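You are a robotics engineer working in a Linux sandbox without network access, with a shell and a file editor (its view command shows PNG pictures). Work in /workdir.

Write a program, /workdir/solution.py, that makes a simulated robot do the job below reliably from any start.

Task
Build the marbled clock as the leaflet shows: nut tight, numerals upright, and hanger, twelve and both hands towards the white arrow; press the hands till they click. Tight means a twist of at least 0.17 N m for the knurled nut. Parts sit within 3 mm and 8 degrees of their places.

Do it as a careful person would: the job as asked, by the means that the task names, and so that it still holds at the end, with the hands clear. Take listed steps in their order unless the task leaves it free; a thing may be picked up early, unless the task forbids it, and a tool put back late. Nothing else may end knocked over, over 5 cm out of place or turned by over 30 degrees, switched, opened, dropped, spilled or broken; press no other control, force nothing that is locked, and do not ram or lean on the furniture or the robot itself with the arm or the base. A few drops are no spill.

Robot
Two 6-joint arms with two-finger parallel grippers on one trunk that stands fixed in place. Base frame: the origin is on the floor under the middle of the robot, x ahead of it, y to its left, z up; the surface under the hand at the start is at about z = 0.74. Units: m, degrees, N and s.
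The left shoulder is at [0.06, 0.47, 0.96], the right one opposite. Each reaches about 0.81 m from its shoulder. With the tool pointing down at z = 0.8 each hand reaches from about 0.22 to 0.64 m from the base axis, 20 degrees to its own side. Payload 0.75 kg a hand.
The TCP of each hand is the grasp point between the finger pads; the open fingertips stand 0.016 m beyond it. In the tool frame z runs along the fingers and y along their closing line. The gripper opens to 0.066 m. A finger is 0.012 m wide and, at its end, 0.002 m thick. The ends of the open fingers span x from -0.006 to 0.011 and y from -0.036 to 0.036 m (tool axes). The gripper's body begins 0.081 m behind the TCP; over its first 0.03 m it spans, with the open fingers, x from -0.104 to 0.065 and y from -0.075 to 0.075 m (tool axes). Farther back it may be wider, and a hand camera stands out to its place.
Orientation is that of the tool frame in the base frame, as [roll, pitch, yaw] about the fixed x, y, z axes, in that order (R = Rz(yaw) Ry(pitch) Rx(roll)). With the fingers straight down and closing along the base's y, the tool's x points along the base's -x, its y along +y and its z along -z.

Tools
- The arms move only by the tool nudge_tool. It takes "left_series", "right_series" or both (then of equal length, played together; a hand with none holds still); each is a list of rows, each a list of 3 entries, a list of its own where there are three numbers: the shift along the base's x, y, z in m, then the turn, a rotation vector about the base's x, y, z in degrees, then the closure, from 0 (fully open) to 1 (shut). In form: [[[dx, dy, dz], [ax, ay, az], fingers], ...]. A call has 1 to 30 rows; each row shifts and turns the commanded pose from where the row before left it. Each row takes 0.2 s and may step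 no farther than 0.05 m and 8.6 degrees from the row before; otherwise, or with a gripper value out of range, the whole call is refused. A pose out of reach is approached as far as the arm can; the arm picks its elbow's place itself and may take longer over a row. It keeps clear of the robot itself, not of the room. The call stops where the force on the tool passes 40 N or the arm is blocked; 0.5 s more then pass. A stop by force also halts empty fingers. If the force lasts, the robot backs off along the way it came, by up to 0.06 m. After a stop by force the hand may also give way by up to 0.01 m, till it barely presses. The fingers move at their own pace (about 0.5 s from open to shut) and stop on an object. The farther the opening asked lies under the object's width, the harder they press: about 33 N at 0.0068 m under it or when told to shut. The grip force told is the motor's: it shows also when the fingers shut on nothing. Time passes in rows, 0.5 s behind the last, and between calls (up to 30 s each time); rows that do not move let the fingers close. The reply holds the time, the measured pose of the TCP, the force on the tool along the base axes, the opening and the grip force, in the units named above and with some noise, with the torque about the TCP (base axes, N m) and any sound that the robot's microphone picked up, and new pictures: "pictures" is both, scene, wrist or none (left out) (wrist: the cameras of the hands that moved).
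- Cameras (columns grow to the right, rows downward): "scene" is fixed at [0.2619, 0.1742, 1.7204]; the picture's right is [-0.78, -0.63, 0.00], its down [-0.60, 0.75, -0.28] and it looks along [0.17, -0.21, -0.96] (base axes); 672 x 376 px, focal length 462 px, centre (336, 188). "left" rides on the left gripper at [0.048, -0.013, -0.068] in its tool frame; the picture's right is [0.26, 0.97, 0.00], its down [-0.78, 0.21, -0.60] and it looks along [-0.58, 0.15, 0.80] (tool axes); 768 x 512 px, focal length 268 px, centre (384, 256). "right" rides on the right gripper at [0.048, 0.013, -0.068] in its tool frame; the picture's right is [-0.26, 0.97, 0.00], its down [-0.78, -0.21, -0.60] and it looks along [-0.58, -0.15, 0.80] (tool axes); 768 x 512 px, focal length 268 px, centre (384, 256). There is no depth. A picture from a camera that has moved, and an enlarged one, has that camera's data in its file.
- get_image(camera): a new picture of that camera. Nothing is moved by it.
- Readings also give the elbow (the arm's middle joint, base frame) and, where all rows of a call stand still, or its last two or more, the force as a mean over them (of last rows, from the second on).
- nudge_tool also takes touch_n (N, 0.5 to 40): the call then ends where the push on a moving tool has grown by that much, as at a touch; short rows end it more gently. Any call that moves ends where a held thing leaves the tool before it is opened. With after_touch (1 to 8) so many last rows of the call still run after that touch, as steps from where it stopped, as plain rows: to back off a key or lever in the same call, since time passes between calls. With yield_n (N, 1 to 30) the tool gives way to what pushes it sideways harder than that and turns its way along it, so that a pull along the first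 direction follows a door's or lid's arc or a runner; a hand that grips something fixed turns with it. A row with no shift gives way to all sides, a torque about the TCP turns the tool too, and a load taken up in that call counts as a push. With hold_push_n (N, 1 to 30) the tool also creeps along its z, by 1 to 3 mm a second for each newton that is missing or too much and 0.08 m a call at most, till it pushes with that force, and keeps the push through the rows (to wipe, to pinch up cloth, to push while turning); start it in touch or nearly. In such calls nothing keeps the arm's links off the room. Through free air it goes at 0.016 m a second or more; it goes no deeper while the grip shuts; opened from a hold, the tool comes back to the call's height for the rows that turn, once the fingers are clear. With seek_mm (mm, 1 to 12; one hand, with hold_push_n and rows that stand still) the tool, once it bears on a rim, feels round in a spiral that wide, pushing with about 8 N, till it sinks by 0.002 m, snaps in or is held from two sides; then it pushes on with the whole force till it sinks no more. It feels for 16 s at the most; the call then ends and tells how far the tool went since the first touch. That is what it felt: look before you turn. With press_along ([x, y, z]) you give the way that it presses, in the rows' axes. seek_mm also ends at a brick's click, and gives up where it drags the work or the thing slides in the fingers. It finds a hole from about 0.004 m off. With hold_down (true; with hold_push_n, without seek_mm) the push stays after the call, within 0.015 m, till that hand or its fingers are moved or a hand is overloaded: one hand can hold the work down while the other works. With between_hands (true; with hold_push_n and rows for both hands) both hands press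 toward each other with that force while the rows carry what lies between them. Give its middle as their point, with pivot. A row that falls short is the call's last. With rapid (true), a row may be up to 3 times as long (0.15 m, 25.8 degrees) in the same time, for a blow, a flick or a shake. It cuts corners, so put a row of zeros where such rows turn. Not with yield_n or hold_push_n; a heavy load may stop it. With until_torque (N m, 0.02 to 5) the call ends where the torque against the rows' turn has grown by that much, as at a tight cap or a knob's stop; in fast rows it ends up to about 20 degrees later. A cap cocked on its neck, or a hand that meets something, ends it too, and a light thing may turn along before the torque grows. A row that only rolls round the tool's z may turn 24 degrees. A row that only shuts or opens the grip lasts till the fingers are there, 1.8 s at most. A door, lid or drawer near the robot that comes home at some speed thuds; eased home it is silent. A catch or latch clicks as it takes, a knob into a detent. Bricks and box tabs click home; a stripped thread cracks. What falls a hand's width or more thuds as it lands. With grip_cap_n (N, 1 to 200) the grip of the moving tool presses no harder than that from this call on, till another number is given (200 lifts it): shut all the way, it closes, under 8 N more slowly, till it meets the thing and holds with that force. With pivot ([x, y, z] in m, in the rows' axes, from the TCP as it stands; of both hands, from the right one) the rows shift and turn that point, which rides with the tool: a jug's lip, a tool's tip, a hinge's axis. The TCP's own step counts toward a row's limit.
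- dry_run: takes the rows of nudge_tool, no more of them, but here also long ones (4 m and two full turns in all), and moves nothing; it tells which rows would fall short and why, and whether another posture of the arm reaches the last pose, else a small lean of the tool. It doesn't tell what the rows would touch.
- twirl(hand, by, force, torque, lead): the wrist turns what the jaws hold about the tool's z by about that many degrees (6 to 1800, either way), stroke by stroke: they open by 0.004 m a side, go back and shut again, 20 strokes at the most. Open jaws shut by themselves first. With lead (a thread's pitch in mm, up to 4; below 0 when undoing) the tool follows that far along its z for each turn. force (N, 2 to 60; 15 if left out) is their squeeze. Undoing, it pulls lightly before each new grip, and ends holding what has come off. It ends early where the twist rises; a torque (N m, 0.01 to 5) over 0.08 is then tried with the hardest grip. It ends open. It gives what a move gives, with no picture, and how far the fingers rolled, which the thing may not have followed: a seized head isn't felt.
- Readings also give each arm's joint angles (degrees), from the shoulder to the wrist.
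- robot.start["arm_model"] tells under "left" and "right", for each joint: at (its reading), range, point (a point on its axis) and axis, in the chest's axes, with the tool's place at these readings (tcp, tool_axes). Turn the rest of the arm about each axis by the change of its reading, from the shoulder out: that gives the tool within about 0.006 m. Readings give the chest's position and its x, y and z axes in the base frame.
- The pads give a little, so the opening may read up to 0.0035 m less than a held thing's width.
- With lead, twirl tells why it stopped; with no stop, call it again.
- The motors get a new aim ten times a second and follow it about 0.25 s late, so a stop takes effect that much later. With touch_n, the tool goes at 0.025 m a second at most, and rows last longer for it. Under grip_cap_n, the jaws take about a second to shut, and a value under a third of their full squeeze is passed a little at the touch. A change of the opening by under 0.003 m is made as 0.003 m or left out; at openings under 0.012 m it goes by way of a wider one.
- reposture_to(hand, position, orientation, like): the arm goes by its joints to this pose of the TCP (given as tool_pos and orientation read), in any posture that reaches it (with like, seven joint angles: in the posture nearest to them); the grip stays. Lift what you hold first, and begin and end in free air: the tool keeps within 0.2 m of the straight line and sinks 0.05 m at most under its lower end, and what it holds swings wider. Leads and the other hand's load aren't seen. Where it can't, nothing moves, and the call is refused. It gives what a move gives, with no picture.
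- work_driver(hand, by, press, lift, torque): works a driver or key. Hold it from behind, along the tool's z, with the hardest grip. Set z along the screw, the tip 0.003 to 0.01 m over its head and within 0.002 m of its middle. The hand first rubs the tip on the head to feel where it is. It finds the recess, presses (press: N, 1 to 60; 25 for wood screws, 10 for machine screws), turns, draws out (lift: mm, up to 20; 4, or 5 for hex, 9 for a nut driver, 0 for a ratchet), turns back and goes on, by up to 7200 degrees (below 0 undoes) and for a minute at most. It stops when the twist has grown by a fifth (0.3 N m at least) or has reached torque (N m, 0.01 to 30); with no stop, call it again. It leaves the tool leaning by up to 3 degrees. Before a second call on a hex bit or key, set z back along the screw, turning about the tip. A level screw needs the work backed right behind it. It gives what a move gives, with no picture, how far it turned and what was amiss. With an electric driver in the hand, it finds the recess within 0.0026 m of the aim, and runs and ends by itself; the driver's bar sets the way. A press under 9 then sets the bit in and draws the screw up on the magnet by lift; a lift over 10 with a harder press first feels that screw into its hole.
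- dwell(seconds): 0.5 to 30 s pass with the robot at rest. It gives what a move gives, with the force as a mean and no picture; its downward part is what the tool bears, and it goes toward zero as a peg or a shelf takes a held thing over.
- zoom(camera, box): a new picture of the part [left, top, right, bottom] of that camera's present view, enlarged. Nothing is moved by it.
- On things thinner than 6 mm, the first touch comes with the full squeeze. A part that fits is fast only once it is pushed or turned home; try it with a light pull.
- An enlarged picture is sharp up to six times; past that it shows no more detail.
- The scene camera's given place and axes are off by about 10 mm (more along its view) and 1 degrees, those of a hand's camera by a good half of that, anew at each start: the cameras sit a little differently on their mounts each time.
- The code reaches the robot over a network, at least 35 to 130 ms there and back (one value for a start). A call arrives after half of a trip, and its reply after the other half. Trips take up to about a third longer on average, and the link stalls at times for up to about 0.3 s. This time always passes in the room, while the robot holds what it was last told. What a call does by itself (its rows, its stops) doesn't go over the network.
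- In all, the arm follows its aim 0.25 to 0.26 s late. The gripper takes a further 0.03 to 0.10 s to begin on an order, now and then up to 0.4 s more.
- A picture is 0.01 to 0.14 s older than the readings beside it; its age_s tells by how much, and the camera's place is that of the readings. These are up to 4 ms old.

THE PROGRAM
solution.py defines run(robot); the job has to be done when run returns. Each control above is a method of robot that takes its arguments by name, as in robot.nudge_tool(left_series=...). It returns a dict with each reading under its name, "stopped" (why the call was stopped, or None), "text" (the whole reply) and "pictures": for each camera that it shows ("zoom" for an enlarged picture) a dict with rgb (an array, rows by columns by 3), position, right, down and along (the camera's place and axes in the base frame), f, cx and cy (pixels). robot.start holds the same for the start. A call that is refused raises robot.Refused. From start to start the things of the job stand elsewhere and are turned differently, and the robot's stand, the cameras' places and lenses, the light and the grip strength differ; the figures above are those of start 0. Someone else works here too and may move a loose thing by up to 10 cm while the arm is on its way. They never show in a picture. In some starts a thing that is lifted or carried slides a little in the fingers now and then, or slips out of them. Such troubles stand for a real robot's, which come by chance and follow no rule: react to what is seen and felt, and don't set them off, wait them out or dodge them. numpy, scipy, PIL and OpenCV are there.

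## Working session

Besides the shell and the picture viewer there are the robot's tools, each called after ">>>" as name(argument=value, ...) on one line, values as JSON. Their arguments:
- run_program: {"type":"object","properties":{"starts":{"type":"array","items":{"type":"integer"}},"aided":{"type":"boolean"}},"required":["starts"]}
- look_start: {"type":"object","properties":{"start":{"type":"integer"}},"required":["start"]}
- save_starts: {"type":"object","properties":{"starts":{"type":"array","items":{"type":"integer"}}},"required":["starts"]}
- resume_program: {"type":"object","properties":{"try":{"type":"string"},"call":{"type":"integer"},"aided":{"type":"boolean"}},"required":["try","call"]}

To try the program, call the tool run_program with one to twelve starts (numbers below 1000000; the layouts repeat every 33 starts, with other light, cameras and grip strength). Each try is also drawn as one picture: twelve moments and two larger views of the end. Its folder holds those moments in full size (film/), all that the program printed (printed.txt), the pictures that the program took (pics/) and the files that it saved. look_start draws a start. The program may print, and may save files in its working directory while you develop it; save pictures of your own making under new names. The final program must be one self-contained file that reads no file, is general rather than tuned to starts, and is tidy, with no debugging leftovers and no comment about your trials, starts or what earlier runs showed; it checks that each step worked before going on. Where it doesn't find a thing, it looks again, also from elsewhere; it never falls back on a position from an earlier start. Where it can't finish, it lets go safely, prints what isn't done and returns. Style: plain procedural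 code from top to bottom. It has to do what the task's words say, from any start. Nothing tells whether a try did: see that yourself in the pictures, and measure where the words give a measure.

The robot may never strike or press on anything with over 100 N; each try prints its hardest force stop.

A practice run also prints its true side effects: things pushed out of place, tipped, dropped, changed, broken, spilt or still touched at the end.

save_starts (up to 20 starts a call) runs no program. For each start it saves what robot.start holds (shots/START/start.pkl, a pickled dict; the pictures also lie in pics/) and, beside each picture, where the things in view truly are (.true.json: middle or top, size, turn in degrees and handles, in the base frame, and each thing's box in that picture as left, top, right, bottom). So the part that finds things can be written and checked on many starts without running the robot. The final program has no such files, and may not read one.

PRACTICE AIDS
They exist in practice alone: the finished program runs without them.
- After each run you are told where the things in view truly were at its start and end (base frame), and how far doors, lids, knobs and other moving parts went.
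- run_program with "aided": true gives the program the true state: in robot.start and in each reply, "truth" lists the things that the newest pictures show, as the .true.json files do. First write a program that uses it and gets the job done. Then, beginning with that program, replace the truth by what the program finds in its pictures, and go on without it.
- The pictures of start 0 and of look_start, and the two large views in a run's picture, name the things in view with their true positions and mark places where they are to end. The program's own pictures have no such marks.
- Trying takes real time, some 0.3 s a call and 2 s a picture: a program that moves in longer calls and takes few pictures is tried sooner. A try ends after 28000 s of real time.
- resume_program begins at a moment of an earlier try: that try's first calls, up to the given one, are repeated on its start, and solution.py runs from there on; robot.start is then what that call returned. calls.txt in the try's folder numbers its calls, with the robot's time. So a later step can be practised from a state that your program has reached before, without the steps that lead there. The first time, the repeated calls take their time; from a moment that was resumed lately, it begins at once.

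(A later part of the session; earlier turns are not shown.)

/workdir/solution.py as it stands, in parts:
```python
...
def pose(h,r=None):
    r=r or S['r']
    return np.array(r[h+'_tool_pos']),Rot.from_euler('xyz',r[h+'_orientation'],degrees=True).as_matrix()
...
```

```bash
mkdir -p /workdir/src && cd /workdir && cat > src/p1_geom.py <<'E'
"""Builds the marbled clock with two arms.

Lengths are in mm and angles in degrees. Poses are 4 x 4 matrices in the board's frame: the origin
lies under the shaft, x points the way of the white arrow, and z is the height over the floor.
"""
import itertools

import cv2
import numpy as np
from scipy import ndimage
from scipy.spatial.transform import Rotation
import pickle, time  #DEV


# ---------------------------------------------------------------- geometry

def frame(rotation=None, position=(0, 0, 0)):
    T = np.eye(4)
    if rotation is not None:
        T[:3, :3] = rotation
    T[:3, 3] = position
    return T


def shift(x, y, z):
    return frame(None, (x, y, z))


def turn(axis, angle):
    """The pose turned by an angle about axis 0 (x), 1 (y) or 2 (z)."""
    c, s = np.cos(np.radians(angle)), np.sin(np.radians(angle))
    i, j = (axis + 1) % 3, (axis + 2) % 3
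    T = np.eye(4)
    T[i, i], T[i, j], T[j, i], T[j, j] = c, -s, s, c
    return T


def twist(v):
    """The pose given by a shift v[:3] and a rotation vector v[3:]."""
    return frame(cv2.Rodrigues(np.radians(v[3:6], dtype=float))[0], v[:3])


def untwist(T):
    return np.r_[T[:3, 3], Rotation.from_matrix(T[:3, :3]).as_rotvec(degrees=True)]


def inverse(T):
    return frame(T[:3, :3].T, -T[:3, :3].T @ T[:3, 3])


def apply(T, points):
    return np.asarray(points) @ T[:3, :3].T + T[:3, 3]


def raised(T, height):
    return shift(0, 0, height) @ T


def wrap(angle):
    return (angle + 180) % 360 - 180


def bearing(v):
    return np.degrees(np.arctan2(v[1], v[0]))


def slope(v):
    """The angle between a direction and straight up."""
    return np.degrees(np.arctan2(np.hypot(v[0], v[1]), v[2]))


def norm(v):
    return np.linalg.norm(v, axis=-1)


def ring(radius, z, count=24, x=0.0, y=0.0):
    a = np.arange(count) * 2 * np.pi / count
    return np.c_[x + radius * np.cos(a), y + radius * np.sin(a), np.full(count, float(z))]


def rectangle(x0, x1, y0, y1, z):
    return np.array([[x0, y0, z], [x1, y0, z], [x1, y1, z], [x0, y1, z]], float)


# ---------------------------------------------------------------- the arms

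SIDE = {'right': 1.0, 'left': -1.0}
OTHER = {'right': 'left', 'left': 'right'}
SHOULDER = {'right': np.array([60.0, -470.0, 960.0]), 'left': np.array([60.0, 470.0, 960.0])}
UPPER_ARM, FOREARM, HAND, KNEE = 305.85, 300.0, 199.7, 11.227
JOINT_LOW = np.array([-170, -100, 22, -165, 12, -169])
JOINT_HIGH = np.array([170, 67, 160, 165, 121, 169])
WIDEST = 66.0

STATE = {}   # the robot and the board's place
ARM = {}     # per arm: readings, command, calibration
WORLD = {}   # per part: its pose as last seen


def forward(hand, q):
    """The tool's pose in the base frame as the motors read it."""
    s = SIDE[hand]
    waist = turn(2, s * q[0])
    fore = waist @ turn(1, q[1] + q[2] - 90)
    T = fore @ turn(0, s * q[3]) @ turn(1, q[4]) @ turn(0, s * q[5]) @ turn(1, 90)
    upper = (waist @ turn(1, q[1] + KNEE))[:3, 2]
    T[:3, 3] = SHOULDER[hand] + UPPER_ARM * upper + FOREARM * fore[:3, 0] + HAND * T[:3, 2]
    return T


def backward(hand, T):
    """The joint angles for a tool pose in the base frame; out of reach, the arm is stretched."""
    s = SIDE[hand]
    wrist = T[:3, 3] - HAND * T[:3, 2] - SHOULDER[hand]
    d = min(norm(wrist), UPPER_ARM + FOREARM - 0.01)
    bend = np.degrees(np.arccos((d * d - UPPER_ARM ** 2 - FOREARM ** 2) / (2 * UPPER_ARM * FOREARM)))
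    rise = np.degrees(np.arccos(min(1, (d * d + UPPER_ARM ** 2 - FOREARM ** 2) / (2 * UPPER_ARM * d))))
    q1, q2 = slope(wrist) - rise - KNEE, bend + KNEE
    M = (turn(2, bearing(wrist)) @ turn(1, q1 + q2 - 90)).T[:3, :3] @ (T @ turn(1, -90))[:3, :3]
    return np.array([s * bearing(wrist), q1, q2, s * bearing([-M[2, 0], M[1, 0]]),
                     np.degrees(np.arccos(np.clip(M[0, 0], -1, 1))), s * bearing([M[0, 2], M[0, 1]])])


def arm_errors(hand, x):
    """Splits an arm's calibration into the stand's pose, the joints' offsets and the tool's offset."""
    stand = frame(None, SHOULDER[hand]) @ twist(x[:6]) @ frame(None, -SHOULDER[hand])
    return STATE['board_from_base'] @ stand, x[6:12], twist(x[12:18] + x[18:24])


def tool_at(hand, q, x=None):
    """Where the tool truly is, in the board's frame, when the motors read q."""
    stand, offsets, tool = arm_errors(hand, ARM[hand]['x'] if x is None else x)
    return stand @ forward(hand, q + offsets) @ tool


def joints_for(hand, T):
    """What the motors read when the tool truly is at T."""
    stand, offsets, tool = ARM[hand]['errors']
    return backward(hand, inverse(stand) @ T @ inverse(tool)) - offsets


def tool(hand):
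    return tool_at(hand, ARM[hand]['q'])


def joint_margin(hand, T):
    """How many degrees the joints stay inside their ranges at T; negative if T is out of reach."""
    q = joints_for(hand, T)
    return min((q - JOINT_LOW).min(), (JOINT_HIGH - q).min(), q[2] + ARM[hand]['x'][8] - JOINT_LOW[2])


TIP = np.array([3.5, 0.0, 16.0])   # the middle of the fingertips' edge in the tool's frame


def pinch(point, heading, lean, roll=0.0):
    """The tool's pose with its fingertips at a point.

    The camera's side faces the heading, and the fingers lean that way; at a lean of 30 degrees the
    camera is straight over the fingertips. Roll tips the closing line out of the level.
    """
    return (frame(None, point) @ turn(2, heading) @ turn(0, roll) @ turn(1, -lean) @ turn(0, 180)
            @ frame(None, -TIP))


def fingertips(T):
    return apply(T, TIP)


def finger_hull(opening, side, length=22.0):
    """The corners of the end of one finger in the tool's frame."""
    return np.array([[x, side * (opening / 2 + y), 16 - d] for d in (0, length)
                     for x in (-1.5 - 0.344 * d, 8.43 + 0.196 * d)
                     for y in (-0.07 + 0.091 * d, 1.59 + 0.449 * d)])
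E
cat > src/p2_move.py <<'E'


# ---------------------------------------------------------------- moving

# A joint stays put until its command has moved through this much slack, either way.
SLACK = np.array([0.30, 0.82, 0.23, 0.17, 0.17, 0.15])
SAG = np.array([0.0, -1.1, -0.4, 0.0, -0.3, 0.0])
TRAVEL_HEIGHT = 842.0


def read(reply):
    """Takes the readings of both arms from a reply."""
    for hand, arm in ARM.items():
        if hand + '_tool_pos' not in reply:
            continue
        rotation = Rotation.from_euler('xyz', reply[hand + '_orientation'], degrees=True).as_matrix()
        arm['read'] = frame(rotation, np.array(reply[hand + '_tool_pos']) * 1000)
        arm['q'] = backward(hand, arm['read'])
        arm['opening'] = reply[hand + '_opening'] * 1000
        arm['squeeze'] = reply[hand + '_grip_force']
        arm['force'] = np.array(reply[hand + '_wrist_force'])
    STATE['time'] = reply['time']  #DEV
    return reply


def row_between(A, B, closure):
    """The row of nudge_tool that leads from one commanded pose to another."""
    rotation = Rotation.from_matrix(B[:3, :3] @ A[:3, :3].T).as_rotvec(degrees=True)
    return [list((B[:3, 3] - A[:3, 3]) / 1000), list(rotation), ARM_closure(closure)]


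def ARM_closure(opening):
    return float(np.clip(1 - opening / WIDEST, 0, 1))


def send(hand, commands, free=True, **options):
    """Leads the joints' command through a list of values, one row each unless a step is too long."""
    arm = ARM[hand]
    rows, start = [], arm['command']
    for goal in commands:
        for count in itertools.count(1):
            poses = [forward(hand, q) for q in np.linspace(start, goal, count + 1)]
            steps = [row_between(A, B, arm['asked']) for A, B in zip(poses, poses[1:])]
            if all(norm(s[0]) < 0.045 and norm(s[1]) < 8.5 for s in steps):
                break
        rows += steps
        arm['slack'] = np.clip(arm['slack'] + goal - start, -SLACK, SLACK)
        start = goal
    arm['command'] = start
    for first in range(0, len(rows), 30):
        reply = read(STATE['robot'].nudge_tool(**{hand + '_series': rows[first:first + 30]}, **options))
        trace('send', hand, reply, len(rows), options)  #DEV
        if reply['stopped']:
            arm['command'] = arm['q'] + arm['lag'] + arm['slack']
            arm['in_step'] = False
            return reply
    if free:
        arm['lag'] = arm['command'] - arm['slack'] - arm['q']
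    return reply


def commands_along(hand, path):
    """The commands that make the joints follow a path, with their slack taken up ahead of each move."""
    arm = ARM[hand]
    slack, last, commands = arm['slack'], arm['command'] - arm['lag'] - arm['slack'], []
    for q in path:
        step = q - last
        moving = abs(step) > 0.02
        slack = np.where(moving, np.sign(step) * SLACK, slack)
        last = np.where(moving, q, last)
        commands.append(last + arm['lag'] + slack)
    return commands


def line(hand, A, B, step):
    """The joint angles along the straight line from tool pose A to B, without A itself."""
    a, b = fingertips(A), fingertips(B)
    rotation = untwist(inverse(A) @ B)[3:]
    count = int(max(1, np.ceil(norm(b - a) / step), np.ceil(norm(rotation) / min(step, 8))))
    path = []
    for t in np.arange(1, count + 1) / count:
        R = (A @ twist(np.r_[0, 0, 0, rotation * t]))[:3, :3]
        path.append(joints_for(hand, frame(R, a + (b - a) * t - R @ TIP)))
    return path


def aim(hand):
    """The pose that the tool would have if nothing were in its way."""
    arm = ARM[hand]
    return tool_at(hand, arm['command'] - arm['lag'] - arm['slack'])


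def glide(hand, T, step=8.0, free=True, **options):
    """Moves straight to T by so many mm a row."""
    return send(hand, commands_along(hand, line(hand, aim(hand), T, step)), free, **options)


def set_posture(hand, q):
    """Goes to the joint angles q in free air and makes the command known again."""
    arm = ARM[hand]
    T = forward(hand, q + SAG)
    orientation = Rotation.from_matrix(T[:3, :3]).as_euler('xyz', degrees=True)
    reply = read(STATE['robot'].reposture_to(hand=hand, position=list(T[:3, 3] / 1000), orientation=list(orientation),
                                             like=list(np.insert(q + SAG, 2, 0))))
    trace('posture', hand, reply)  #DEV
    arm['command'], arm['lag'], arm['in_step'] = q + SAG, SAG.copy(), True
    arm['slack'] = np.clip(q - arm['q'], -SLACK, SLACK)


def at_height(T, height):
    return raised(T, max(0.0, height - fingertips(T)[2]))


def travel(hand, T, height=TRAVEL_HEIGHT):
    """Goes up, over everything on the table and straight down to T."""
    arm = ARM[hand]
    here = aim(hand)
    if norm(untwist(inverse(here) @ T)[3:]) < 12 and norm((fingertips(here) - fingertips(T))[:2]) < 10:
        return glide(hand, T, 15)
    over_here, over_there = at_height(here, height), at_height(T, height)
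    path = line(hand, here, over_here, 20)
    if not arm['in_step']:
        send(hand, commands_along(hand, path))
        set_posture(hand, path[-1])
        path = path[-1:]
    start, goal = path[-1], joints_for(hand, over_there)
    path.append(start)
    count = int(np.ceil(abs((goal - start) / [4, 4, 5, 8, 8, 8]).max())) + 1
    for q in np.linspace(start, goal, count + 1)[1:]:
        between = tool_at(hand, q)
        path.append(joints_for(hand, at_height(between, height)) if fingertips(between)[2] < height - 1 else q)
    if fingertips(T)[2] < height:
        path += [goal] + line(hand, over_there, T, 12)
    return send(hand, commands_along(hand, path))


def set_opening(hand, opening, free=True, **options):
    """Opens or shuts the fingers where the tool stands."""
    ARM[hand]['asked'] = opening
    return send(hand, [ARM[hand]['command']], free, **options)


def miss(hand, T):
    """How far the fingertips are from where they would be at T."""
    return fingertips(T) - fingertips(tool(hand))


def trim(hand, T, tolerance=0.3, tries=4):
    """Brings the fingertips over their place in T by bending the wrist, which has the least slack."""
    arm = ARM[hand]
    for _ in range(tries):
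        error = miss(hand, T)[:2]
        if norm(error) < tolerance:
            return True
        here = fingertips(tool(hand))
        J = np.array([fingertips(tool_at(hand, arm['q'] + 0.1 * e)) - here for e in np.eye(6)[3:5]]).T[:2] / 0.1
        q = arm['command'] - arm['lag'] - arm['slack']
        q[3:5] += np.linalg.solve(J.T @ J + 0.05 * np.eye(2), J.T @ error)
        send(hand, commands_along(hand, [q]))
    return norm(miss(hand, T)[:2]) < tolerance


def park(hand):
    """Swings an arm out to its own side, high over the table."""
    arm = ARM[hand]
    if arm['parked']:
        return
    q = np.array([-5.0, -9.0, 108.0, 0.0, 75.0, np.clip(arm['q'][5], -150, 150)])
    travel(hand, tool_at(hand, q), max(TRAVEL_HEIGHT + 40, min(fingertips(tool(hand))[2], 950)))
    arm['parked'] = True


def use(hand):
    """Clears the table for one arm."""
    park(OTHER[hand])
    ARM[hand]['parked'] = False
E
sed -i 's/ARM_closure/closure_for/g; s/def row_between(A, B, closure)/def row_between(A, B, opening)/; s/closure_for(closure)/closure_for(opening)/' src/p2_move.py
cat > src/p3_calib.py <<'E'


# ---------------------------------------------------------------- pictures

def camera_pose(picture):
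    """The camera's pose in the base frame, as the picture gives it."""
    axes = np.array([picture['right'], picture['down'], picture['along']]).T
    return frame(Rotation.from_matrix(axes).as_matrix(), np.array(picture['position']) * 1000)


def project(view, points, camera=None):
    """The pixels (whole numbers at their middles) at which a view shows some points."""
    X = apply(inverse(view['camera'] if camera is None else camera), points)
    return X[..., :2] / np.maximum(X[..., 2:], 5.0) * view['f'] + view['centre']


def on_level(view, pixels, z):
    """The points at height z that a view shows at some pixels."""
    pixels = (np.asarray(pixels, float) - view['centre']) / view['f']
    rays = np.concatenate([pixels, np.ones_like(pixels[..., :1])], -1) @ view['camera'][:3, :3].T
    eye = view['camera'][:3, 3]
    return eye + rays * (z - eye[2]) / np.minimum(rays[..., 2:], -0.05)


def sample(image, pixels, outside=0):
    """An image's values at rows of pixels."""
    pixels = np.asarray(pixels, np.float32)
    flat = pixels.reshape(-1, pixels.shape[-2], 2)
    values = cv2.remap(image, flat[..., 0], flat[..., 1], cv2.INTER_LINEAR, borderValue=(outside,) * 3)
    return values.reshape(pixels.shape[:-1] + image.shape[2:])


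def blur(image, sigma):
    return cv2.GaussianBlur(image, (0, 0), sigma)


def paint(mask, pixels, value=1):
    """Fills the convex hull of some pixels."""
    corners = np.round(np.clip(pixels, -20000, 20000) * 16).astype(np.int32)
    cv2.fillConvexPoly(mask, cv2.convexHull(corners), value, shift=4)


def grown(mask, radius):
    disc = cv2.getStructuringElement(cv2.MORPH_ELLIPSE, (2 * radius + 1, 2 * radius + 1))
    return cv2.dilate(mask.astype(np.uint8), disc) > 0


def make_view(picture, camera):
    return {'rgb': picture['rgb'].astype(np.float32), 'f': picture['f'], 'camera': camera,
            'centre': np.array([picture['cx'], picture['cy']]) - 0.5,
            'hidden': np.zeros(picture['rgb'].shape[:2], np.uint8)}


def hide_fingers(view, hand):
    """Marks the part of a hand's view that its own fingers cover."""
    view['hidden'][:] = 0
    for side in (1, -1):
        hull = finger_hull(ARM[hand]['opening'], side, 62)
        hull[4:] += [[dx, side * dy, 0] for dx in (-3, 3) for dy in (-2, 8)]
        paint(view['hidden'], project(view, hull, ARM[hand]['mount']))
    view['hidden'] = grown(view['hidden'], int(view['f'] / 110)).astype(np.uint8)


def snap(hand, box=None):
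    """A new picture of a hand's camera, or an enlarged part of one, placed by the arm's calibration."""
    arm = ARM[hand]
    if box is None:
        reply = STATE['robot'].get_image(camera=hand)
    else:
        reply = STATE['robot'].zoom(camera=hand, box=box)
    picture = reply['pictures'][hand if box is None else 'zoom']
    arm['q'] = backward(hand, camera_pose(picture) @ inverse(arm['given_mount']))
    view = make_view(picture, tool(hand) @ arm['mount'])
    view['hand'], view['q'] = hand, arm['q']
    hide_fingers(view, hand)
    keep(view, reply)  #DEV
    return view


def greenness(rgb):
    """1 on the board, 0 on whatever is grey, brown or blue."""
    excess = (rgb[..., 1] - np.maximum(rgb[..., 0], rgb[..., 2])) / (rgb.sum(-1) + 30)
    return np.clip((excess - 0.008) / 0.025, 0, 1)


def darkness(rgb):
    return np.clip((105 - rgb.max(-1)) / 30, 0, 1)


# ---------------------------------------------------------------- fitting models to pictures

def solve_pose(misfit, x, prior, scale, rounds=3):
    """Robust Gauss-Newton steps for a small vector with a prior about zero.

    Gives the vector and the information that the misfits hold about it.
    """
    for _ in range(rounds):
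        r = misfit(x)
        J = np.array([(misfit(x + 0.02 * e) - r) / 0.02 for e in np.eye(len(x))]).T
        weights = 1 / (1 + (r / scale) ** 2) / (2 * scale) ** 2
        information = J.T @ (J * weights[:, None])
        x = x - np.linalg.solve(information + prior, J.T @ (r * weights) + prior @ x)
    return x, information


def match_regions(image, known, pixels_for, wanted, x, prior, sigmas):
    """Shifts a model until a 0..1 image has the wanted values at its points, from blurred to sharp."""
    for sigma in sigmas:
        weight = blur(known.astype(np.float32), sigma)
        soft = blur((image * known).astype(np.float32), sigma) / np.maximum(weight, 0.02)
        for _ in range(3):
            seen = sample(weight, pixels_for(x)) > 0.6
            x, _ = solve_pose(lambda v: (sample(soft, pixels_for(v)) - wanted(sigma, x))[seen], x, prior, 0.3, 1)
    return x


def search_edges(view, pixels, normals, reach, image=None):
    """Looks along the normals for the strongest edge, or for the steepest fall of a 0..1 image.

    Gives the edges' pixels and which of them were found.
    """
    offsets = np.arange(-reach - 2.5, reach + 2.6, 0.5)
    lines = pixels[:, None] + offsets[:, None] * normals[:, None]
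    if image is None:
        strength = norm(ndimage.gaussian_filter1d(sample(view['rgb'], lines), 1.0, axis=1, order=1)) / 4
    else:
        strength = -ndimage.gaussian_filter1d(sample(image, lines), 1.6, axis=1, order=1) / 0.05
    strength[sample(view['hidden'], lines, 1) > 0] = 0
    strength[:, :4] = strength[:, -4:] = 0
    best = np.clip(strength.argmax(1), 1, len(offsets) - 2)
    a, b, c = (strength[np.arange(len(best)), best + k] for k in (-1, 0, 1))
    offset = offsets[best] + 0.25 * np.clip((a - c) / np.minimum(a - 2 * b + c, -1e-6), -2, 2)
    return pixels + offset[:, None] * normals, (b > 1) & (a > 0) & (c > 0)


def outline(view, hulls, camera, spacing=3.0):
    """Points on the outline of some convex bodies as a camera sees them, and the outward normals there."""
    shadows = [project(view, hull, camera).astype(np.float32) for hull in hulls]
    orders = [cv2.convexHull(shadow, returnPoints=False).ravel() for shadow in shadows]
    points, normals = [], []
    for hull, shadow, order in zip(hulls, shadows, orders):
        closed = np.r_[order, order[0]]
        sides = np.diff(shadow[closed], axis=0)
        ends = np.r_[0, np.cumsum(norm(sides) + 1e-6)]
        along = np.arange(spacing / 2, ends[-1], max(spacing, ends[-1] / 150))
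        k = np.searchsorted(ends, along) - 1
        t = ((along - ends[k]) / (ends[k + 1] - ends[k]))[:, None]
        X = hull[closed[k]] * (1 - t) + hull[closed[k + 1]] * t
        n = np.c_[sides[k, 1], -sides[k, 0]] / (norm(sides[k])[:, None] + 1e-6)
        beside = project(view, X, camera) + 1.5 * n
        free = np.ones(len(X), bool)
        for other, other_order in zip(shadows, orders):
            if other is not shadow:
                corners = other[other_order]
                e = np.roll(corners, -1, 0) - corners
                out = ((beside[:, None] - corners) * np.c_[e[:, 1], -e[:, 0]]).sum(-1) / (norm(e) + 1e-6)
                free &= out.max(1) > 0.5
        points.append(X[free])
        normals.append(n[free])
    return np.vstack(points), np.vstack(normals)


# ---------------------------------------------------------------- the board and the arms' calibration

TABLE, BOARD, MOVEMENT_TOP, POST_TOP, SHAFT_TOP = 740.0, 752.0, 768.5, 773.0, 807.0
FACE_RADIUS, FACE_THICKNESS, SOCKET_RADIUS, SOCKET_HALF = 80.0, 8.0, 62.0, 4.2


def rim(corners, spacing, hole=False):
    """Points along the upper edge of a level polygon, each with the direction of the open side."""
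    points, outward = [], []
    for a, b in zip(corners, np.roll(corners, -1, 0)):
        count = max(1, int(norm(b - a) / spacing))
        for t in (np.arange(count) + 1) / (count + 1):
            points.append(a + (b - a) * t)
            outward.append(np.cross(b - a, [0, 0, -1 if hole else 1]) / norm(b - a))
    return np.hstack([points, outward])


def round_rim(radius, z, count, x=0.0, y=0.0, hole=False):
    return np.hstack([ring(radius, z, count, x, y), ring(-1 if hole else 1, 0, count)])


BOARD_RIMS = np.vstack(
    [rim(rectangle(-160, 160, -300, 300, BOARD), 9), rim(rectangle(6, 34, -283.5, -123, 761.7), 6)]
    + [rim(rectangle(15.3, 24.7, -144.9 - 42 * i, -135.5 - 42 * i, 761.7), 3, True) for i in range(4)])
CRADLE_RIMS = np.vstack(
    [[p for p in rim(rectangle(-45, 45, -45, 45, 764.7), 4) if abs(p[:2]).min() < 34]]
    + [round_rim(8, POST_TOP, 16, x, y) for x in (-46.5, 46.5) for y in (-46.5, 46.5)])
FACE_RIM = round_rim(FACE_RADIUS, 0, 120)
SOCKET_RIMS = np.vstack([rim(apply(turn(2, a) @ shift(SOCKET_RADIUS, 0, 0), rectangle(
    -SOCKET_HALF, SOCKET_HALF, -SOCKET_HALF, SOCKET_HALF, 0)), 2, True) for a in (0, 90, 180, 270)])

# The spread of an arm's errors: stand, joints, tool, and the rest that changes from pose to pose.
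ERROR_SPREAD = np.array([20] * 2 + [5] + [0.3] * 3 + [2.5] * 6 + [0.7] * 3 + [0.6] * 3 + [0.5] * 3 + [0.15] * 3)


def moved_rims(rims, T):
    return np.hstack([apply(T, rims[:, :3]), rims[:, 3:] @ T[:3, :3].T])


def rim_edges(view, rims, camera, reach):
    """Finds the rims that a camera sees clear of their own side walls: points, pixels and normals."""
    X, outward = rims[:, :3], rims[:, 3:]
    pixels = project(view, X, camera)
    along = project(view, X + 0.1 * np.cross(outward, [0, 0, 1]), camera) - pixels
    normals = np.c_[-along[:, 1], along[:, 0]] / (norm(along)[:, None] + 1e-9)
    sight = camera[:3, 3] - X
    wall = (sight * outward).sum(1) / sight[:, 2] ** 2 * 8 * view['f']
    edges, found = search_edges(view, pixels, normals, reach)
    found &= ((wall < 0) | (wall > reach + 2.5)) & (sight @ camera[:3, 2] < -20)
    return X[found], edges[found], normals[found]


def fixed_rims():
    """The edges whose places on the board are known at this stage."""
    if STATE['face_on']:
        return np.vstack([BOARD_RIMS, round_rim(FACE_RADIUS, POST_TOP + FACE_THICKNESS, 120)])
    return np.vstack([BOARD_RIMS, CRADLE_RIMS])


def match_board(view, camera_for, prior, sigmas):
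    """Lays the board roughly over the green of a picture."""
    xs, ys = np.arange(-220, 221, 8.0), np.arange(-360, 361, 8.0)
    X = np.stack(np.broadcast_arrays(xs[:, None], ys[None, :], BOARD), -1)
    x, y = X[..., 0], X[..., 1]
    green = (abs(x) < 160) & (abs(y) < 300) & (np.maximum(abs(x), abs(y)) > 48)
    green &= (abs(x - 20) > 14) | (abs(y + 203) > 80)
    known = (view['hidden'] == 0) & (darkness(view['rgb']) < 0.5)

    def wanted(sigma, v):
        eye = camera_for(v)[:3, 3]
        face = eye + (np.array([0, 205, 786]) - eye) * (eye[2] - BOARD) / (eye[2] - 786)
        model = green & (np.hypot(x - face[0], y - face[1]) > FACE_RADIUS * (eye[2] - BOARD) / (eye[2] - 786))
        return blur(model.astype(np.float32), sigma * (eye[2] - BOARD) / view['f'] / 8)

    return match_regions(greenness(view['rgb']), known, lambda v: project(view, X, camera_for(v)), wanted,
                         np.zeros(len(prior)), prior, sigmas)


def find_board():
    """Places the board roughly from the scene camera."""
    for _ in range(3):
        picture = STATE['robot'].get_image(camera='scene')['pictures']['scene']
        view = make_view(picture, camera_pose(picture))
        labels, count = ndimage.label(greenness(blur(view['rgb'], 1.5)) > 0.5)
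        sizes = np.bincount(labels.ravel(), minlength=2)[1:]
        if sizes.max() < 8000:
            continue
        rows, columns = np.nonzero(labels == sizes.argmax() + 1)
        middle, (a, b), angle = cv2.minAreaRect(on_level(view, np.c_[columns, rows], BOARD)[:, :2].astype(np.float32))
        guess = shift(*middle, 0) @ turn(2, (angle + (90 if a > b else 0) + 90) % 180 - 90)

        def board_for(v):
            return guess @ shift(v[0], v[1], 0) @ turn(2, v[2])

        v = match_board(view, lambda v: inverse(board_for(v)) @ view['camera'], np.diag([1e-4, 1e-4, 0.01]), (8, 4))
        STATE['board_from_base'] = inverse(board_for(v))
        return True
    return False


def calibrate_mount(hand):
    """Finds where a hand's camera truly sits, from the outline of the fingers before it."""
    arm = ARM[hand]
    view = snap(hand)
    view['hidden'][:] = 0
    dark = darkness(view['rgb'])
    hulls = [finger_hull(arm['opening'], side) for side in (1, -1)]
    long_hulls = [finger_hull(arm['opening'], side, 40) for side in (1, -1)]
    model, near = np.zeros(dark.shape, np.float32), np.zeros(dark.shape, np.uint8)
    for hull, long_hull in zip(hulls, long_hulls):
        paint(model, project(view, long_hull, arm['given_mount']))
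        paint(near, project(view, hull[:4], arm['given_mount']))
    rows, columns = np.nonzero(grown(near, 45)[::3, ::3])
    pixels = np.c_[columns, rows][None] * 3.0
    rays = np.concatenate([(pixels - view['centre']) / view['f'], np.ones((1, len(rows), 1))], -1)
    X = apply(arm['given_mount'], rays * apply(inverse(arm['given_mount']), TIP)[2])
    prior = np.diag(1 / np.array([6, 6, 6, 0.3, 0.3, 0.3]) ** 2)

    def mount_for(v):
        return arm['given_mount'] @ twist(np.r_[v, np.zeros(6 - len(v))])

    v = match_regions(dark, np.ones(dark.shape, bool), lambda v: project(view, X, mount_for(v)),
                      lambda sigma, v: sample(blur(model, sigma), pixels), np.zeros(3), prior[:3, :3], (20, 10, 4))
    v = np.r_[v, 0, 0, 0]
    for reach in (6, 3, 2):
        points, normals = outline(view, hulls, mount_for(v))
        end = points[:, 2] > -4
        points, normals = points[end], normals[end]
        edges, found = search_edges(view, project(view, points, mount_for(v)), normals, reach,
                                    -view['rgb'].mean(-1) / 100)

        def misfit(v):
            return ((project(view, points, mount_for(v)) - edges) * normals).sum(1)[found]

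        v, _ = solve_pose(misfit, v, prior, reach / 6)
    note('mount', hand, v, found.mean(), np.median(abs(misfit(v))))  #DEV
    if (abs(misfit(v)) < 0.7).sum() < 0.6 * len(points):
        return False
    arm['mount'] = mount_for(v)
    return True


def look(hand, rough=False):
    """Takes a picture and refines the arm's calibration by the board's edges in it."""
    view = snap(hand)
    calibrate(view, rough)
    return view


def calibrate(view, rough=False):
    """One step of a Kalman filter over an arm's errors; gives whether the picture fitted."""
    hand, q = view['hand'], view['q']
    arm = ARM[hand]
    fading = np.ones(24)
    fading[18:] = np.exp(-norm((q - arm['seen_at']) / [8, 8, 8, 20, 20, 30]) - 0.1)
    x = arm['x'] * fading
    P = arm['P'] * np.outer(fading, fading) + np.diag(ERROR_SPREAD ** 2 * (1 - fading ** 2))

    def offset(x):
        return untwist(inverse(expected) @ tool_at(hand, q, x) @ arm['mount'])

    def jacobian(x):
        return np.array([(offset(x + 0.05 * e) - offset(x)) / 0.05 for e in np.eye(24)]).T

    expected = tool_at(hand, q, x) @ arm['mount']
    J = jacobian(x)
    spread = J @ P @ J.T
    prior = np.linalg.inv(spread)
    doubt = np.sqrt(np.trace(spread[3:, 3:]))
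    v = np.zeros(6)
    if rough:
        v = match_board(view, lambda v: expected @ twist(v), prior, (24, 12, 6, 3))
    for reach in ((8, 5, 3, 2) if rough or doubt > 0.8 else (4, 2.5, 2)):
        X, edges, normals = rim_edges(view, fixed_rims(), expected @ twist(v), reach)
        if len(X) < 25:
            return False

        def misfit(v):
            return ((project(view, X, expected @ twist(v)) - edges) * normals).sum(1)

        v, information = solve_pose(misfit, v, prior, reach / 5)
    share = (abs(misfit(v)) < 0.6).mean()
    note('calib', hand, len(X), share, v, v @ prior @ v)  #DEV
    if share < 0.5:
        return False
    measured = v + np.linalg.solve(information + 1e-6 * prior, prior @ v)
    noise = np.linalg.inv(information / 2 + 1e-6 * prior) + np.diag([0.1] * 3 + [0.04] * 3) ** 2
    new = x
    for _ in range(3):
        J = jacobian(new)
        gain = P @ J.T @ np.linalg.inv(J @ P @ J.T + noise)
        new = x + gain @ (measured - offset(new) - J @ (x - new))
    arm['x'], arm['P'], arm['seen_at'] = new, P - gain @ J @ P, q
    arm['errors'] = arm_errors(hand, new)
    view['camera'] = tool_at(hand, q) @ arm['mount']
    return True


def wake_up(robot):
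    """Reads the start, finds the board and parks both arms."""
    STATE.clear()
    WORLD.clear()
    STATE.update(robot=robot, face_on=False, board_from_base=np.eye(4))
    for hand in SIDE:
        ARM[hand] = {'x': np.zeros(24), 'P': np.diag(ERROR_SPREAD ** 2), 'seen_at': np.zeros(6), 'asked': WIDEST,
                     'parked': False, 'in_step': False, 'slack': np.zeros(6), 'lag': np.zeros(6), 'holds': None}
    read(robot.start)
    for hand, arm in ARM.items():
        arm['command'] = arm['q']
        arm['given_mount'] = arm['mount'] = inverse(arm['read']) @ camera_pose(robot.start['pictures'][hand])
        arm['errors'] = arm_errors(hand, arm['x'])
    for hand in SIDE:
        park(hand)
    if not find_board():
        return False
    for hand, arm in ARM.items():
        arm['errors'] = arm_errors(hand, arm['x'])
    return True
E
cat > src/dev_hooks.py <<'E'


# ---- development hooks (not in the final program)
np.set_printoptions(precision=2, suppress=True, linewidth=200)
DEV = {'n': 0, 'trace': [], 'tag': '', 'truth': {}, 'calls': 0}


def note(*a):
    with open('notes.txt', 'a') as f:
        print('%6.1f' % STATE.get('time', 0), *[round(float(x), 2) if isinstance(x, (float, np.floating)) else x for x in a], file=f)


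def trace(kind, hand, reply, *more):
    arm = ARM[hand]
    DEV['trace'].append((kind, hand, reply['time'], arm['q'].copy(), arm['command'].copy(), arm['slack'].copy(), arm['force'], reply.get(hand + '_torque'), arm['opening'], more))
    extra = [l for l in reply['text'].split('\n') if not l.startswith(('time', 'left', 'right', 'chest'))]
    if reply['stopped'] or extra:
        note('REPLY', hand, reply['stopped'], extra)


def snapshot():
    return {'STATE': {k: v for k, v in STATE.items() if k != 'robot'}, 'ARM': ARM, 'WORLD': WORLD, 'truth': DEV['truth']}


def keep(view, reply):
    DEV['n'] += 1
    view['n'] = DEV['n']
    for t in reply.get('truth') or []:
        DEV['truth'][t['name']] = t
    ok, jpg = cv2.imencode('.png', view['rgb'][..., ::-1].astype(np.uint8))
    d = {k: v for k, v in view.items() if k not in ('rgb', 'hidden')}
    pickle.dump({'view': d, 'png': jpg, **snapshot()}, open('v%03d.pkl' % DEV['n'], 'wb'))
    note('pic', DEV['n'], view['hand'], DEV['tag'])


def finish():
    pickle.dump({'trace': DEV['trace'], **snapshot()}, open('end.pkl', 'wb'))
E
cat > build.sh <<'E'
#!/bin/bash
# usage: build.sh [experiment.py]   -> solution.py (development build)
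cd /workdir
cat src/p[0-9]*.py src/dev_hooks.py $1 > solution.py
python3 -c "import ast;ast.parse(open('/workdir/solution.py').read())"
E
chmod +x build.sh
cat > dev/lib.py <<'E'
import glob, os, sys, json
exec(''.join(open(f).read() for f in sorted(glob.glob('/workdir/src/p[0-9]*.py'))+['/workdir/src/dev_hooks.py']))
VERB=[False]
def note(*a):
    if VERB[0]: print(*[round(float(x), 2) if isinstance(x, (float, np.floating)) else x for x in a])
def load(f,state=True):
    d=pickle.load(open(f,'rb'))
    if state:
        STATE.update(d['STATE']);ARM.update(d['ARM']);WORLD.clear();WORLD.update(d['WORLD']);DEV['truth']=d['truth']
    if 'view' not in d: return d
    v=d['view'];v['rgb']=cv2.imdecode(d['png'],1)[...,::-1].astype(np.float32);v['hidden']=np.zeros(v['rgb'].shape[:2],np.uint8)
    hide_fingers(v,v['hand']);return v
def save(f,im): cv2.imwrite('/workdir/pics/'+f,np.clip(im,0,255).astype(np.uint8)[...,::-1])
def tile(ims,nc,sc=1):
    h=max(i.shape[0] for i in ims);w=max(i.shape[1] for i in ims)
    W=np.zeros((h*((len(ims)+nc-1)//nc),w*nc,3),np.float32)
    for k,i in enumerate(ims): W[k//nc*h:k//nc*h+i.shape[0],k%nc*w:k%nc*w+i.shape[1]]=i if i.ndim==3 else i[...,None]
    return W if sc==1 else cv2.resize(W,None,fx=sc,fy=sc,interpolation=cv2.INTER_AREA if sc<1 else cv2.INTER_CUBIC)
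def dots(im,uv,col=(255,0,255),r=1.0,k=1):
    for u,v in np.reshape(uv,(-1,2)):
        if abs(u)<3000 and abs(v)<3000: cv2.circle(im,(int(((u+.5)*k-.5)*16),int(((v+.5)*k-.5)*16)),int(r*16),col,-1,cv2.LINE_AA,4)
    return im
def label(im,t,col=(255,255,0)):
    im=np.ascontiguousarray(np.clip(im,0,255).astype(np.uint8));cv2.putText(im,str(t),(3,14),0,0.45,(0,0,0),3,cv2.LINE_AA);cv2.putText(im,str(t),(3,14),0,0.45,col,1,cv2.LINE_AA);return im
E
cat > /tmp/a.py <<'E'
exec(open('/workdir/dev/lib.py').read())
VERB[0]=True
class R:
    def get_image(s,camera): return {'pictures':{camera:s.p}}
rb=R();STATE.update(robot=rb,face_on=False)
def keep(*a):pass
for s in range(0,36,3):
    st=pickle.load(open(f'shots/{s}/start.pkl','rb'));rb.p=st['pictures']['scene']
    t=[t for t in json.load(open(f'shots/{s}/pics/000_scene.true.json'))['things'] if 'movement' in t['name'] or 'board' in t['name']][0]
    t0=time.time();ok=find_board();print(s,ok,untwist(inverse(STATE['board_from_base']))-np.r_[t['centre'][:2],0,0,0,0]*1000,time.time()-t0)
for s in (0,33,66):
  STATE['board_from_base']=shift(-460,40,0)@turn(2,1)
  for hand,ids in(('right',range(16)),('left',range(17,26))):
    ARM.clear();ARM[hand] = arm={'x': np.zeros(24), 'P': np.diag(ERROR_SPREAD ** 2), 'seen_at': np.zeros(6)}
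    for k,i in enumerate(ids):
        p=pickle.load(open(f'runs/007_start{s}/c{i:02d}.pkl','rb'));rb.p=p;read(p['state'])
        if k==0:
            arm['given_mount'] = arm['mount'] = inverse(arm['read']) @ camera_pose(p)
            VERB[0]=True
            rb.p=pickle.load(open(f'runs/007_start{s}/c{i+1:02d}.pkl','rb'));print(calibrate_mount(hand), arm['mount'][:3,3]-arm['given_mount'][:3,3]);rb.p=p
        VERB[0]=s==0
        t0=time.time();v=snap(hand);T0=tool(hand);ok=calibrate(v,k==0)
        if s==0 or not ok:print('   ',ok,fingertips(tool(hand))-fingertips(T0),round(time.time()-t0,2))
    print(arm['x'])
E
python3 /tmp/a.py
```

```text
0 True [-9.65 10.41  0.    0.    0.    1.14] 0.05045294761657715
3 True [13.2  24.26  0.    0.    0.    0.52] 0.04369378089904785Traceback (most recent call last):
  File "/tmp/a.py", line 9, in <module>
    t=[t for t in json.load(open(f'shots/{s}/pics/000_scene.true.json'))['things'] if 'movement' in t['name'] or 'board' in t['name']][0]
      ~~~~~~~~~~~~~~~~~~~~~~~~~~~~~~~~~~~~~~~~~~~~~~~~~~~~~~~~~~~~~~~~~~~~~~~~~~~~~~~~~~~~~~~~~~~~~~~~~~~~~~~~~~~~~~~~~~~~~~~~~~~~~~~~^^^
IndexError: list index out of range
```

```bash
cd /workdir && sed -i "s#t=\[t for t in json.load(open(f'shots/{s}/pics/000_scene.true.json'))\['things'\] if#t=[t for c in ('scene','left','right') for t in json.load(open(f'shots/{s}/pics/000_{c}.true.json'))['things'] if#" /tmp/a.py && python3 /tmp/a.py
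```

```text
0 True [-9.65 10.41  0.    0.    0.    1.14] 0.051740169525146484
3 True [13.2  24.26  0.    0.    0.    0.52] 0.05073904991149902Traceback (most recent call last):
  File "/tmp/a.py", line 9, in <module>
    t=[t for c in ('scene','left','right') for t in json.load(open(f'shots/{s}/pics/000_{c}.true.json'))['things'] if 'movement' in t['name'] or 'board' in t['name']][0]
      ~~~~~~~~~~~~~~~~~~~~~~~~~~~~~~~~~~~~~~~~~~~~~~~~~~~~~~~~~~~~~~~~~~~~~~~~~~~~~~~~~~~~~~~~~~~~~~~~~~~~~~~~~~~~~~~~~~~~~~~~~~~~~~~~~~~~~~~~~~~~~~~~~~~~~~~~~~~~~~~~^^^
IndexError: list index out of range
```

```bash
cd /workdir && cat > dev/layouts.py <<'E'
import json
def layout(s):
    T={t['name']:t for c in ('scene','left','right') for t in json.load(open(f'/workdir/shots/{s%33}/pics/000_{c}.true.json'))['things']}
    for n,o in (('clock movement',(0,0)),('green lesson board',(0,0)),('clock hanger',(.105,-.135)),('rubber washer',(.105,-.2)),('marbled clock face',(0,.205))):
        if n in T: return T,[round((T[n]['centre'][i]-o[i])*1000) for i in (0,1)]
E
python3 - <<'E'
exec(open('/workdir/dev/layouts.py').read())
import collections
d=collections.defaultdict(list)
for s in range(33): d[tuple(layout(s)[1])].append(s)
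for k in sorted(d): print(k,d[k])
E
sed -i "s#^    t=\[t for c.*#    exec(open('dev/layouts.py').read());t={'centre':np.array(layout(s)[1])/1000}#" /tmp/a.py && python3 /tmp/a.py
```

```text
(400, 0) [10, 11, 15, 19, 29, 30, 31]
(400, 50) [13, 22]
(400, 100) [4, 16, 26]
(400, 150) [8, 23]
(450, -50) [0, 20]
(450, 0) [7, 12]
(450, 50) [2, 3, 5, 6, 9, 14, 17, 18, 25, 28]
(450, 150) [21]
(450, 200) [1]
(500, 0) [24, 32]
(500, 100) [27]
0 True [-9.65 10.41  0.    0.    0.    1.14] 0.048403024673461914
3 True [13.2  24.26  0.    0.    0.    0.52] 0.044997453689575195
6 True [17.02 18.87  0.    0.    0.    0.15] 0.044770002365112305
9 True [ 6.44 17.47  0.    0.    0.    0.5 ] 0.04285001754760742
12 True [3.53 0.71 0.   0.   0.   1.21] 0.04197430610656738
15 True [4.84 1.77 0.   0.   0.   0.47] 0.041255950927734375
18 True [ 4.55  2.78  0.    0.    0.   -0.8 ] 0.042516231536865234
21 True [8.82 6.   0.   0.   0.   0.71] 0.03771185874938965
24 True [ -5.21 -25.33   0.     0.     0.     0.1 ] 0.04320573806762695
27 True [ 6.84 11.82  0.    0.    0.   -0.14] 0.04174041748046875
30 True [-15.9  -16.66   0.     0.     0.    -0.08] 0.04125332832336426
33 True [11.39  2.07  0.    0.    0.    0.5 ] 0.041643619537353516
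mount right [-5.2  -8.38 -2.4  -0.03 -0.04 -0.19] 1.0 0.07
True [ 9.22 -2.92  3.07]
calib right 290 0.8 [-3.38 -9.91 -2.61  1.04  1.78  2.42] 1.98
    True [11.73  0.45  1.1 ] 0.13
calib right 239 0.77 [ 0.13 -0.58 -0.47 -0.02 -0.04 -0.03] 0.5
    True [ 0.58 -0.06  0.36] 0.03
calib right 207 0.67 [-0.08  0.09  0.37 -0.07 -0.04 -0.05] 0.37
    True [-0.34  0.17 -0.41] 0.03
calib right 158 0.68 [-0.27 -0.5   0.25 -0.22  0.01 -0.  ] 1.73
    True [-0.    0.23 -0.18] 0.03
calib right 145 0.6 [ 0.3  -0.49 -0.11 -0.13 -0.05  0.06] 1.54
    True [ 0.23 -0.21  0.09] 0.03
calib right 252 0.73 [ 0.1  -0.05 -0.14 -0.06 -0.07  0.02] 0.24
    True [-0.17  0.07  0.19] 0.03
calib right 170 0.74 [ 0.23  0.5  -0.2   0.14  0.1   0.02] 0.54
    True [-0.43 -0.07  0.11] 0.03
calib right 151 0.77 [ 0.76 -0.38  0.29 -0.06 -0.17  0.1 ] 1.23
    True [-0.39 -0.21 -0.39] 0.03
calib right 257 0.83 [-0.09 -0.25 -0.06 -0.07  0.02  0.03] 0.14
    True [ 0.02 -0.18  0.14] 0.03
calib right 247 0.82 [-0.78 -0.07  0.02  0.04  0.21  0.12] 1.48
    True [-0.15 -0.29 -0.1 ] 0.03
calib right 229 0.76 [-0.4  -0.13 -0.32  0.    0.18  0.04] 1.29
    True [0.02 0.24 0.32] 0.03
calib right 157 0.69 [ 0.71  0.74 -0.25  0.25 -0.09 -0.01] 3.18
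    True [ 0.48 -0.41  0.08] 0.03
calib right 128 0.76 [ 0.31  0.51 -0.16 -0.06 -0.04 -0.01] 1.63
    True [-0.23 -0.33  0.1 ] 0.03
calib right 225 0.83 [ 0.75 -0.65 -0.03  0.01 -0.04 -0.1 ] 2.19
    True [ 1.02  0.45 -0.41] 0.03
calib right 96 0.9 [ 0.51  0.15 -0.24 -0.06 -0.07  0.02] 0.94
    True [-0.17 -0.35  0.41] 0.03
calib right 101 0.99 [ 0.34  0.26  0.46 -0.11 -0.08 -0.04] 1.73
    True [-0.17 -0.26 -0.51] 0.03
[ 6.19 10.74 -0.01 -0.09 -0.1  -0.   -0.37  0.23 -0.38 -2.08  1.93  1.53  0.26  0.28 -0.3  -0.08 -0.08  0.08 -0.35 -0.01  0.09  0.08 -0.06  0.02]
mount left [ 3.06 -3.97  1.    0.34  0.11 -0.75] 1.0 0.08
True [3.28 2.31 3.17]
calib left 305 0.85 [-5.18 -8.42  0.84 -0.9   1.97  0.3 ] 1.09
    True [ 6.7   1.76 -2.12] 0.12
calib left 201 0.75 [-0.2  -2.44 -1.7   0.02 -0.15 -0.33] 3.82
    True [2.54 0.69 1.1 ] 0.03
calib left 155 0.66 [-1.02  0.12 -0.45 -0.04  0.12 -0.06] 1.63
    True [-0.26  0.73  0.17] 0.03
calib left 77 0.9 [-0.89  0.27 -0.53  0.09  0.21  0.02] 1.29
    True [-0.2   0.19  0.34] 0.03
calib left 150 0.81 [-0.48  0.13  0.17  0.09 -0.12 -0.06] 0.51
    True [-0.48 -0.   -0.34] 0.03
calib left 99 0.89 [-0.14 -0.47 -0.03 -0.19 -0.3  -0.38] 1.96
    True [ 0.   -0.59 -0.01] 0.03
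calib left 51 0.9 [ 0.28 -0.01 -0.57  0.14 -0.   -0.02] 0.92
    True [-0.27 -0.31  0.55] 0.03
calib left 153 0.71 [ 0.41  0.06  0.04 -0.11 -0.01 -0.04] 0.5
    True [-0.43  0.09 -0.21] 0.03
calib left 180 0.67 [-0.08  0.3  -0.01 -0.09 -0.01  0.  ] 0.82
    True [-0.09  0.36 -0.06] 0.03
[13.09  9.94  0.33  0.2  -0.43 -0.01  0.17  0.18 -0.07  2.59 -0.98  0.01  0.41 -0.51  0.23  0.09  0.23  0.01 -0.19 -0.02 -0.23 -0.01 -0.06  0.  ]
mount right [ 0.95  3.62  2.83  0.02 -0.23  0.87] 1.0 0.07
True [-4.68 -0.25  0.12]
[ 6.02 10.69 -0.19 -0.05 -0.06 -0.   -0.36  0.23 -0.34 -2.08  1.91  1.64  0.42  0.74  0.1   0.13 -0.16  0.08 -0.23  0.03 -0.    0.05 -0.06 -0.02]
mount left [-4.71  3.05  3.16  0.04 -0.09  0.06] 0.94 0.11
True [-5.4  -3.44  0.72]
[12.38  8.66  0.96  0.19 -0.4  -0.    0.03  0.27 -0.16  2.58 -0.95 -0.04 -0.08 -0.84 -0.17  0.09 -0.15  0.01 -0.33 -0.17 -0.3  -0.04 -0.05  0.  ]
mount right [ 2.16 -0.5   1.58 -0.09 -0.02 -0.28] 1.0 0.06
True [-1.08  1.95  1.56]
[ 5.95 10.74 -0.38 -0.13 -0.19 -0.   -0.38  0.17 -0.28 -2.09  1.89  1.68  0.21  0.61 -0.11  0.12 -0.16  0.09 -0.19  0.05 -0.11  0.02 -0.04 -0.01]
mount left [ 3.04 -2.12 -6.47  0.11  0.12 -0.1 ] 1.0 0.07
True [ 6.17  1.52 -3.91]
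[13.55  9.59  0.02  0.19 -0.38 -0.    0.12  0.16 -0.13  2.53 -1.01  0.05 -0.22 -0.58 -0.17 -0.02  0.01  0.   -0.31 -0.07 -0.11 -0.04 -0.04 -0.  ]
```

```bash
cd /workdir
mkdir -p exp && cat > exp/common.py <<'E'


def radial(hand, point):
    return bearing(np.asarray(point)[:2] - apply(STATE['board_from_base'], SHOULDER[hand])[:2])


def easy(hand, point, lean=30, want=None):
    best = None
    for h in np.arange(-180, 180, 5.0):
        T = pinch(point, h, lean)
        m = joint_margin(hand, T)
        if m < 4: continue
        c = abs(joints_for(hand, T) - ARM[hand]['q']).max() if want is None else abs(wrap(h - want))
        if best is None or c < best[0]: best = (c, T)
    return None if best is None else best[1]


def boot(hand):
    use(hand)
    s = SIDE[hand]
    travel(hand, easy(hand, (-90, -100 * s, 900), want=0))
    note('mount ok', calibrate_mount(hand))
    travel(hand, easy(hand, (-60, -60 * s, 990), want=0))
    look(hand, True)
    for p, w in (((0, -60 * s, 900), 90 * s), ((0, 0, 850), 0)):
        T = easy(hand, p, want=w)
        if T is not None:
            travel(hand, T); look(hand)


def zoom_at(hand, point, size=60):
    arm = ARM[hand]
    v = {'camera': tool(hand) @ arm['mount'], 'f': 267.8, 'centre': np.array([383.5, 255.5])}
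    u, w = project(v, point)
    k = size * 267.8 / apply(inverse(v['camera']), point)[2] / 2
    k = int(np.clip(k, 43, 255))
    u, w = np.clip(u, 1.5 * k, 768 - 1.5 * k), np.clip(w, k, 512 - k)
    return snap(hand, [int(u - 1.5 * k), int(w - k), int(u + 1.5 * k), int(w + k)])


def status(hand, T, what=''):
    a = ARM[hand]
    note(what, 'miss', miss(hand, T), 'rot', untwist(T @ inverse(tool(hand)))[3:], 'F', a['force'], 'open', a['opening'], a['squeeze'])
E
cat > exp/e1.py <<'E'


def run(robot):
    import os
    print(os.getcwd(), os.listdir('.'))
    wake_up(robot)
    h = 'right'
    boot(h)
    rng = np.random.default_rng(0)
    for i in range(10):
        p = np.r_[rng.uniform(-100, -60), rng.uniform(-100, 60), 800]
        T = easy(h, p, want=rng.uniform(-20, 110))
        travel(h, raised(T, 15)); status(h, raised(T, 15), 'travel')
        glide(h, raised(T, 8), 4); status(h, raised(T, 8), ' g8')
        for k in range(3):
            trim(h, raised(T, 8), 0.15, 1); status(h, raised(T, 8), '  trim')
        glide(h, shift(*miss(h, raised(T, 8))[:2] * 0, fingertips(T)[2] - fingertips(tool(h))[2]) @ aim(h), 2); status(h, T, ' down')
        for k in range(2):
            trim(h, T, 0.15, 1); status(h, T, '  trim')
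    T = easy(h, (-90, 30, 752), want=20)
    ARM[h]['asked'] = 10
    travel(h, raised(T, 20)); look(h); glide(h, raised(T, 8), 3)
    for z in (4, 2, 0, -2, -5, -10, -15, -20, -30, -40, -50, -30, -10, 0, 5, 10):
        glide(h, raised(T, z), 3, free=False); status(h, T, 'press %d' % z)
        if not ARM[h]['in_step']: break
    glide(h, raised(T, 40))
    finish()
E
./build.sh "exp/common.py exp/e1.py"
```

```text
(no output)
```

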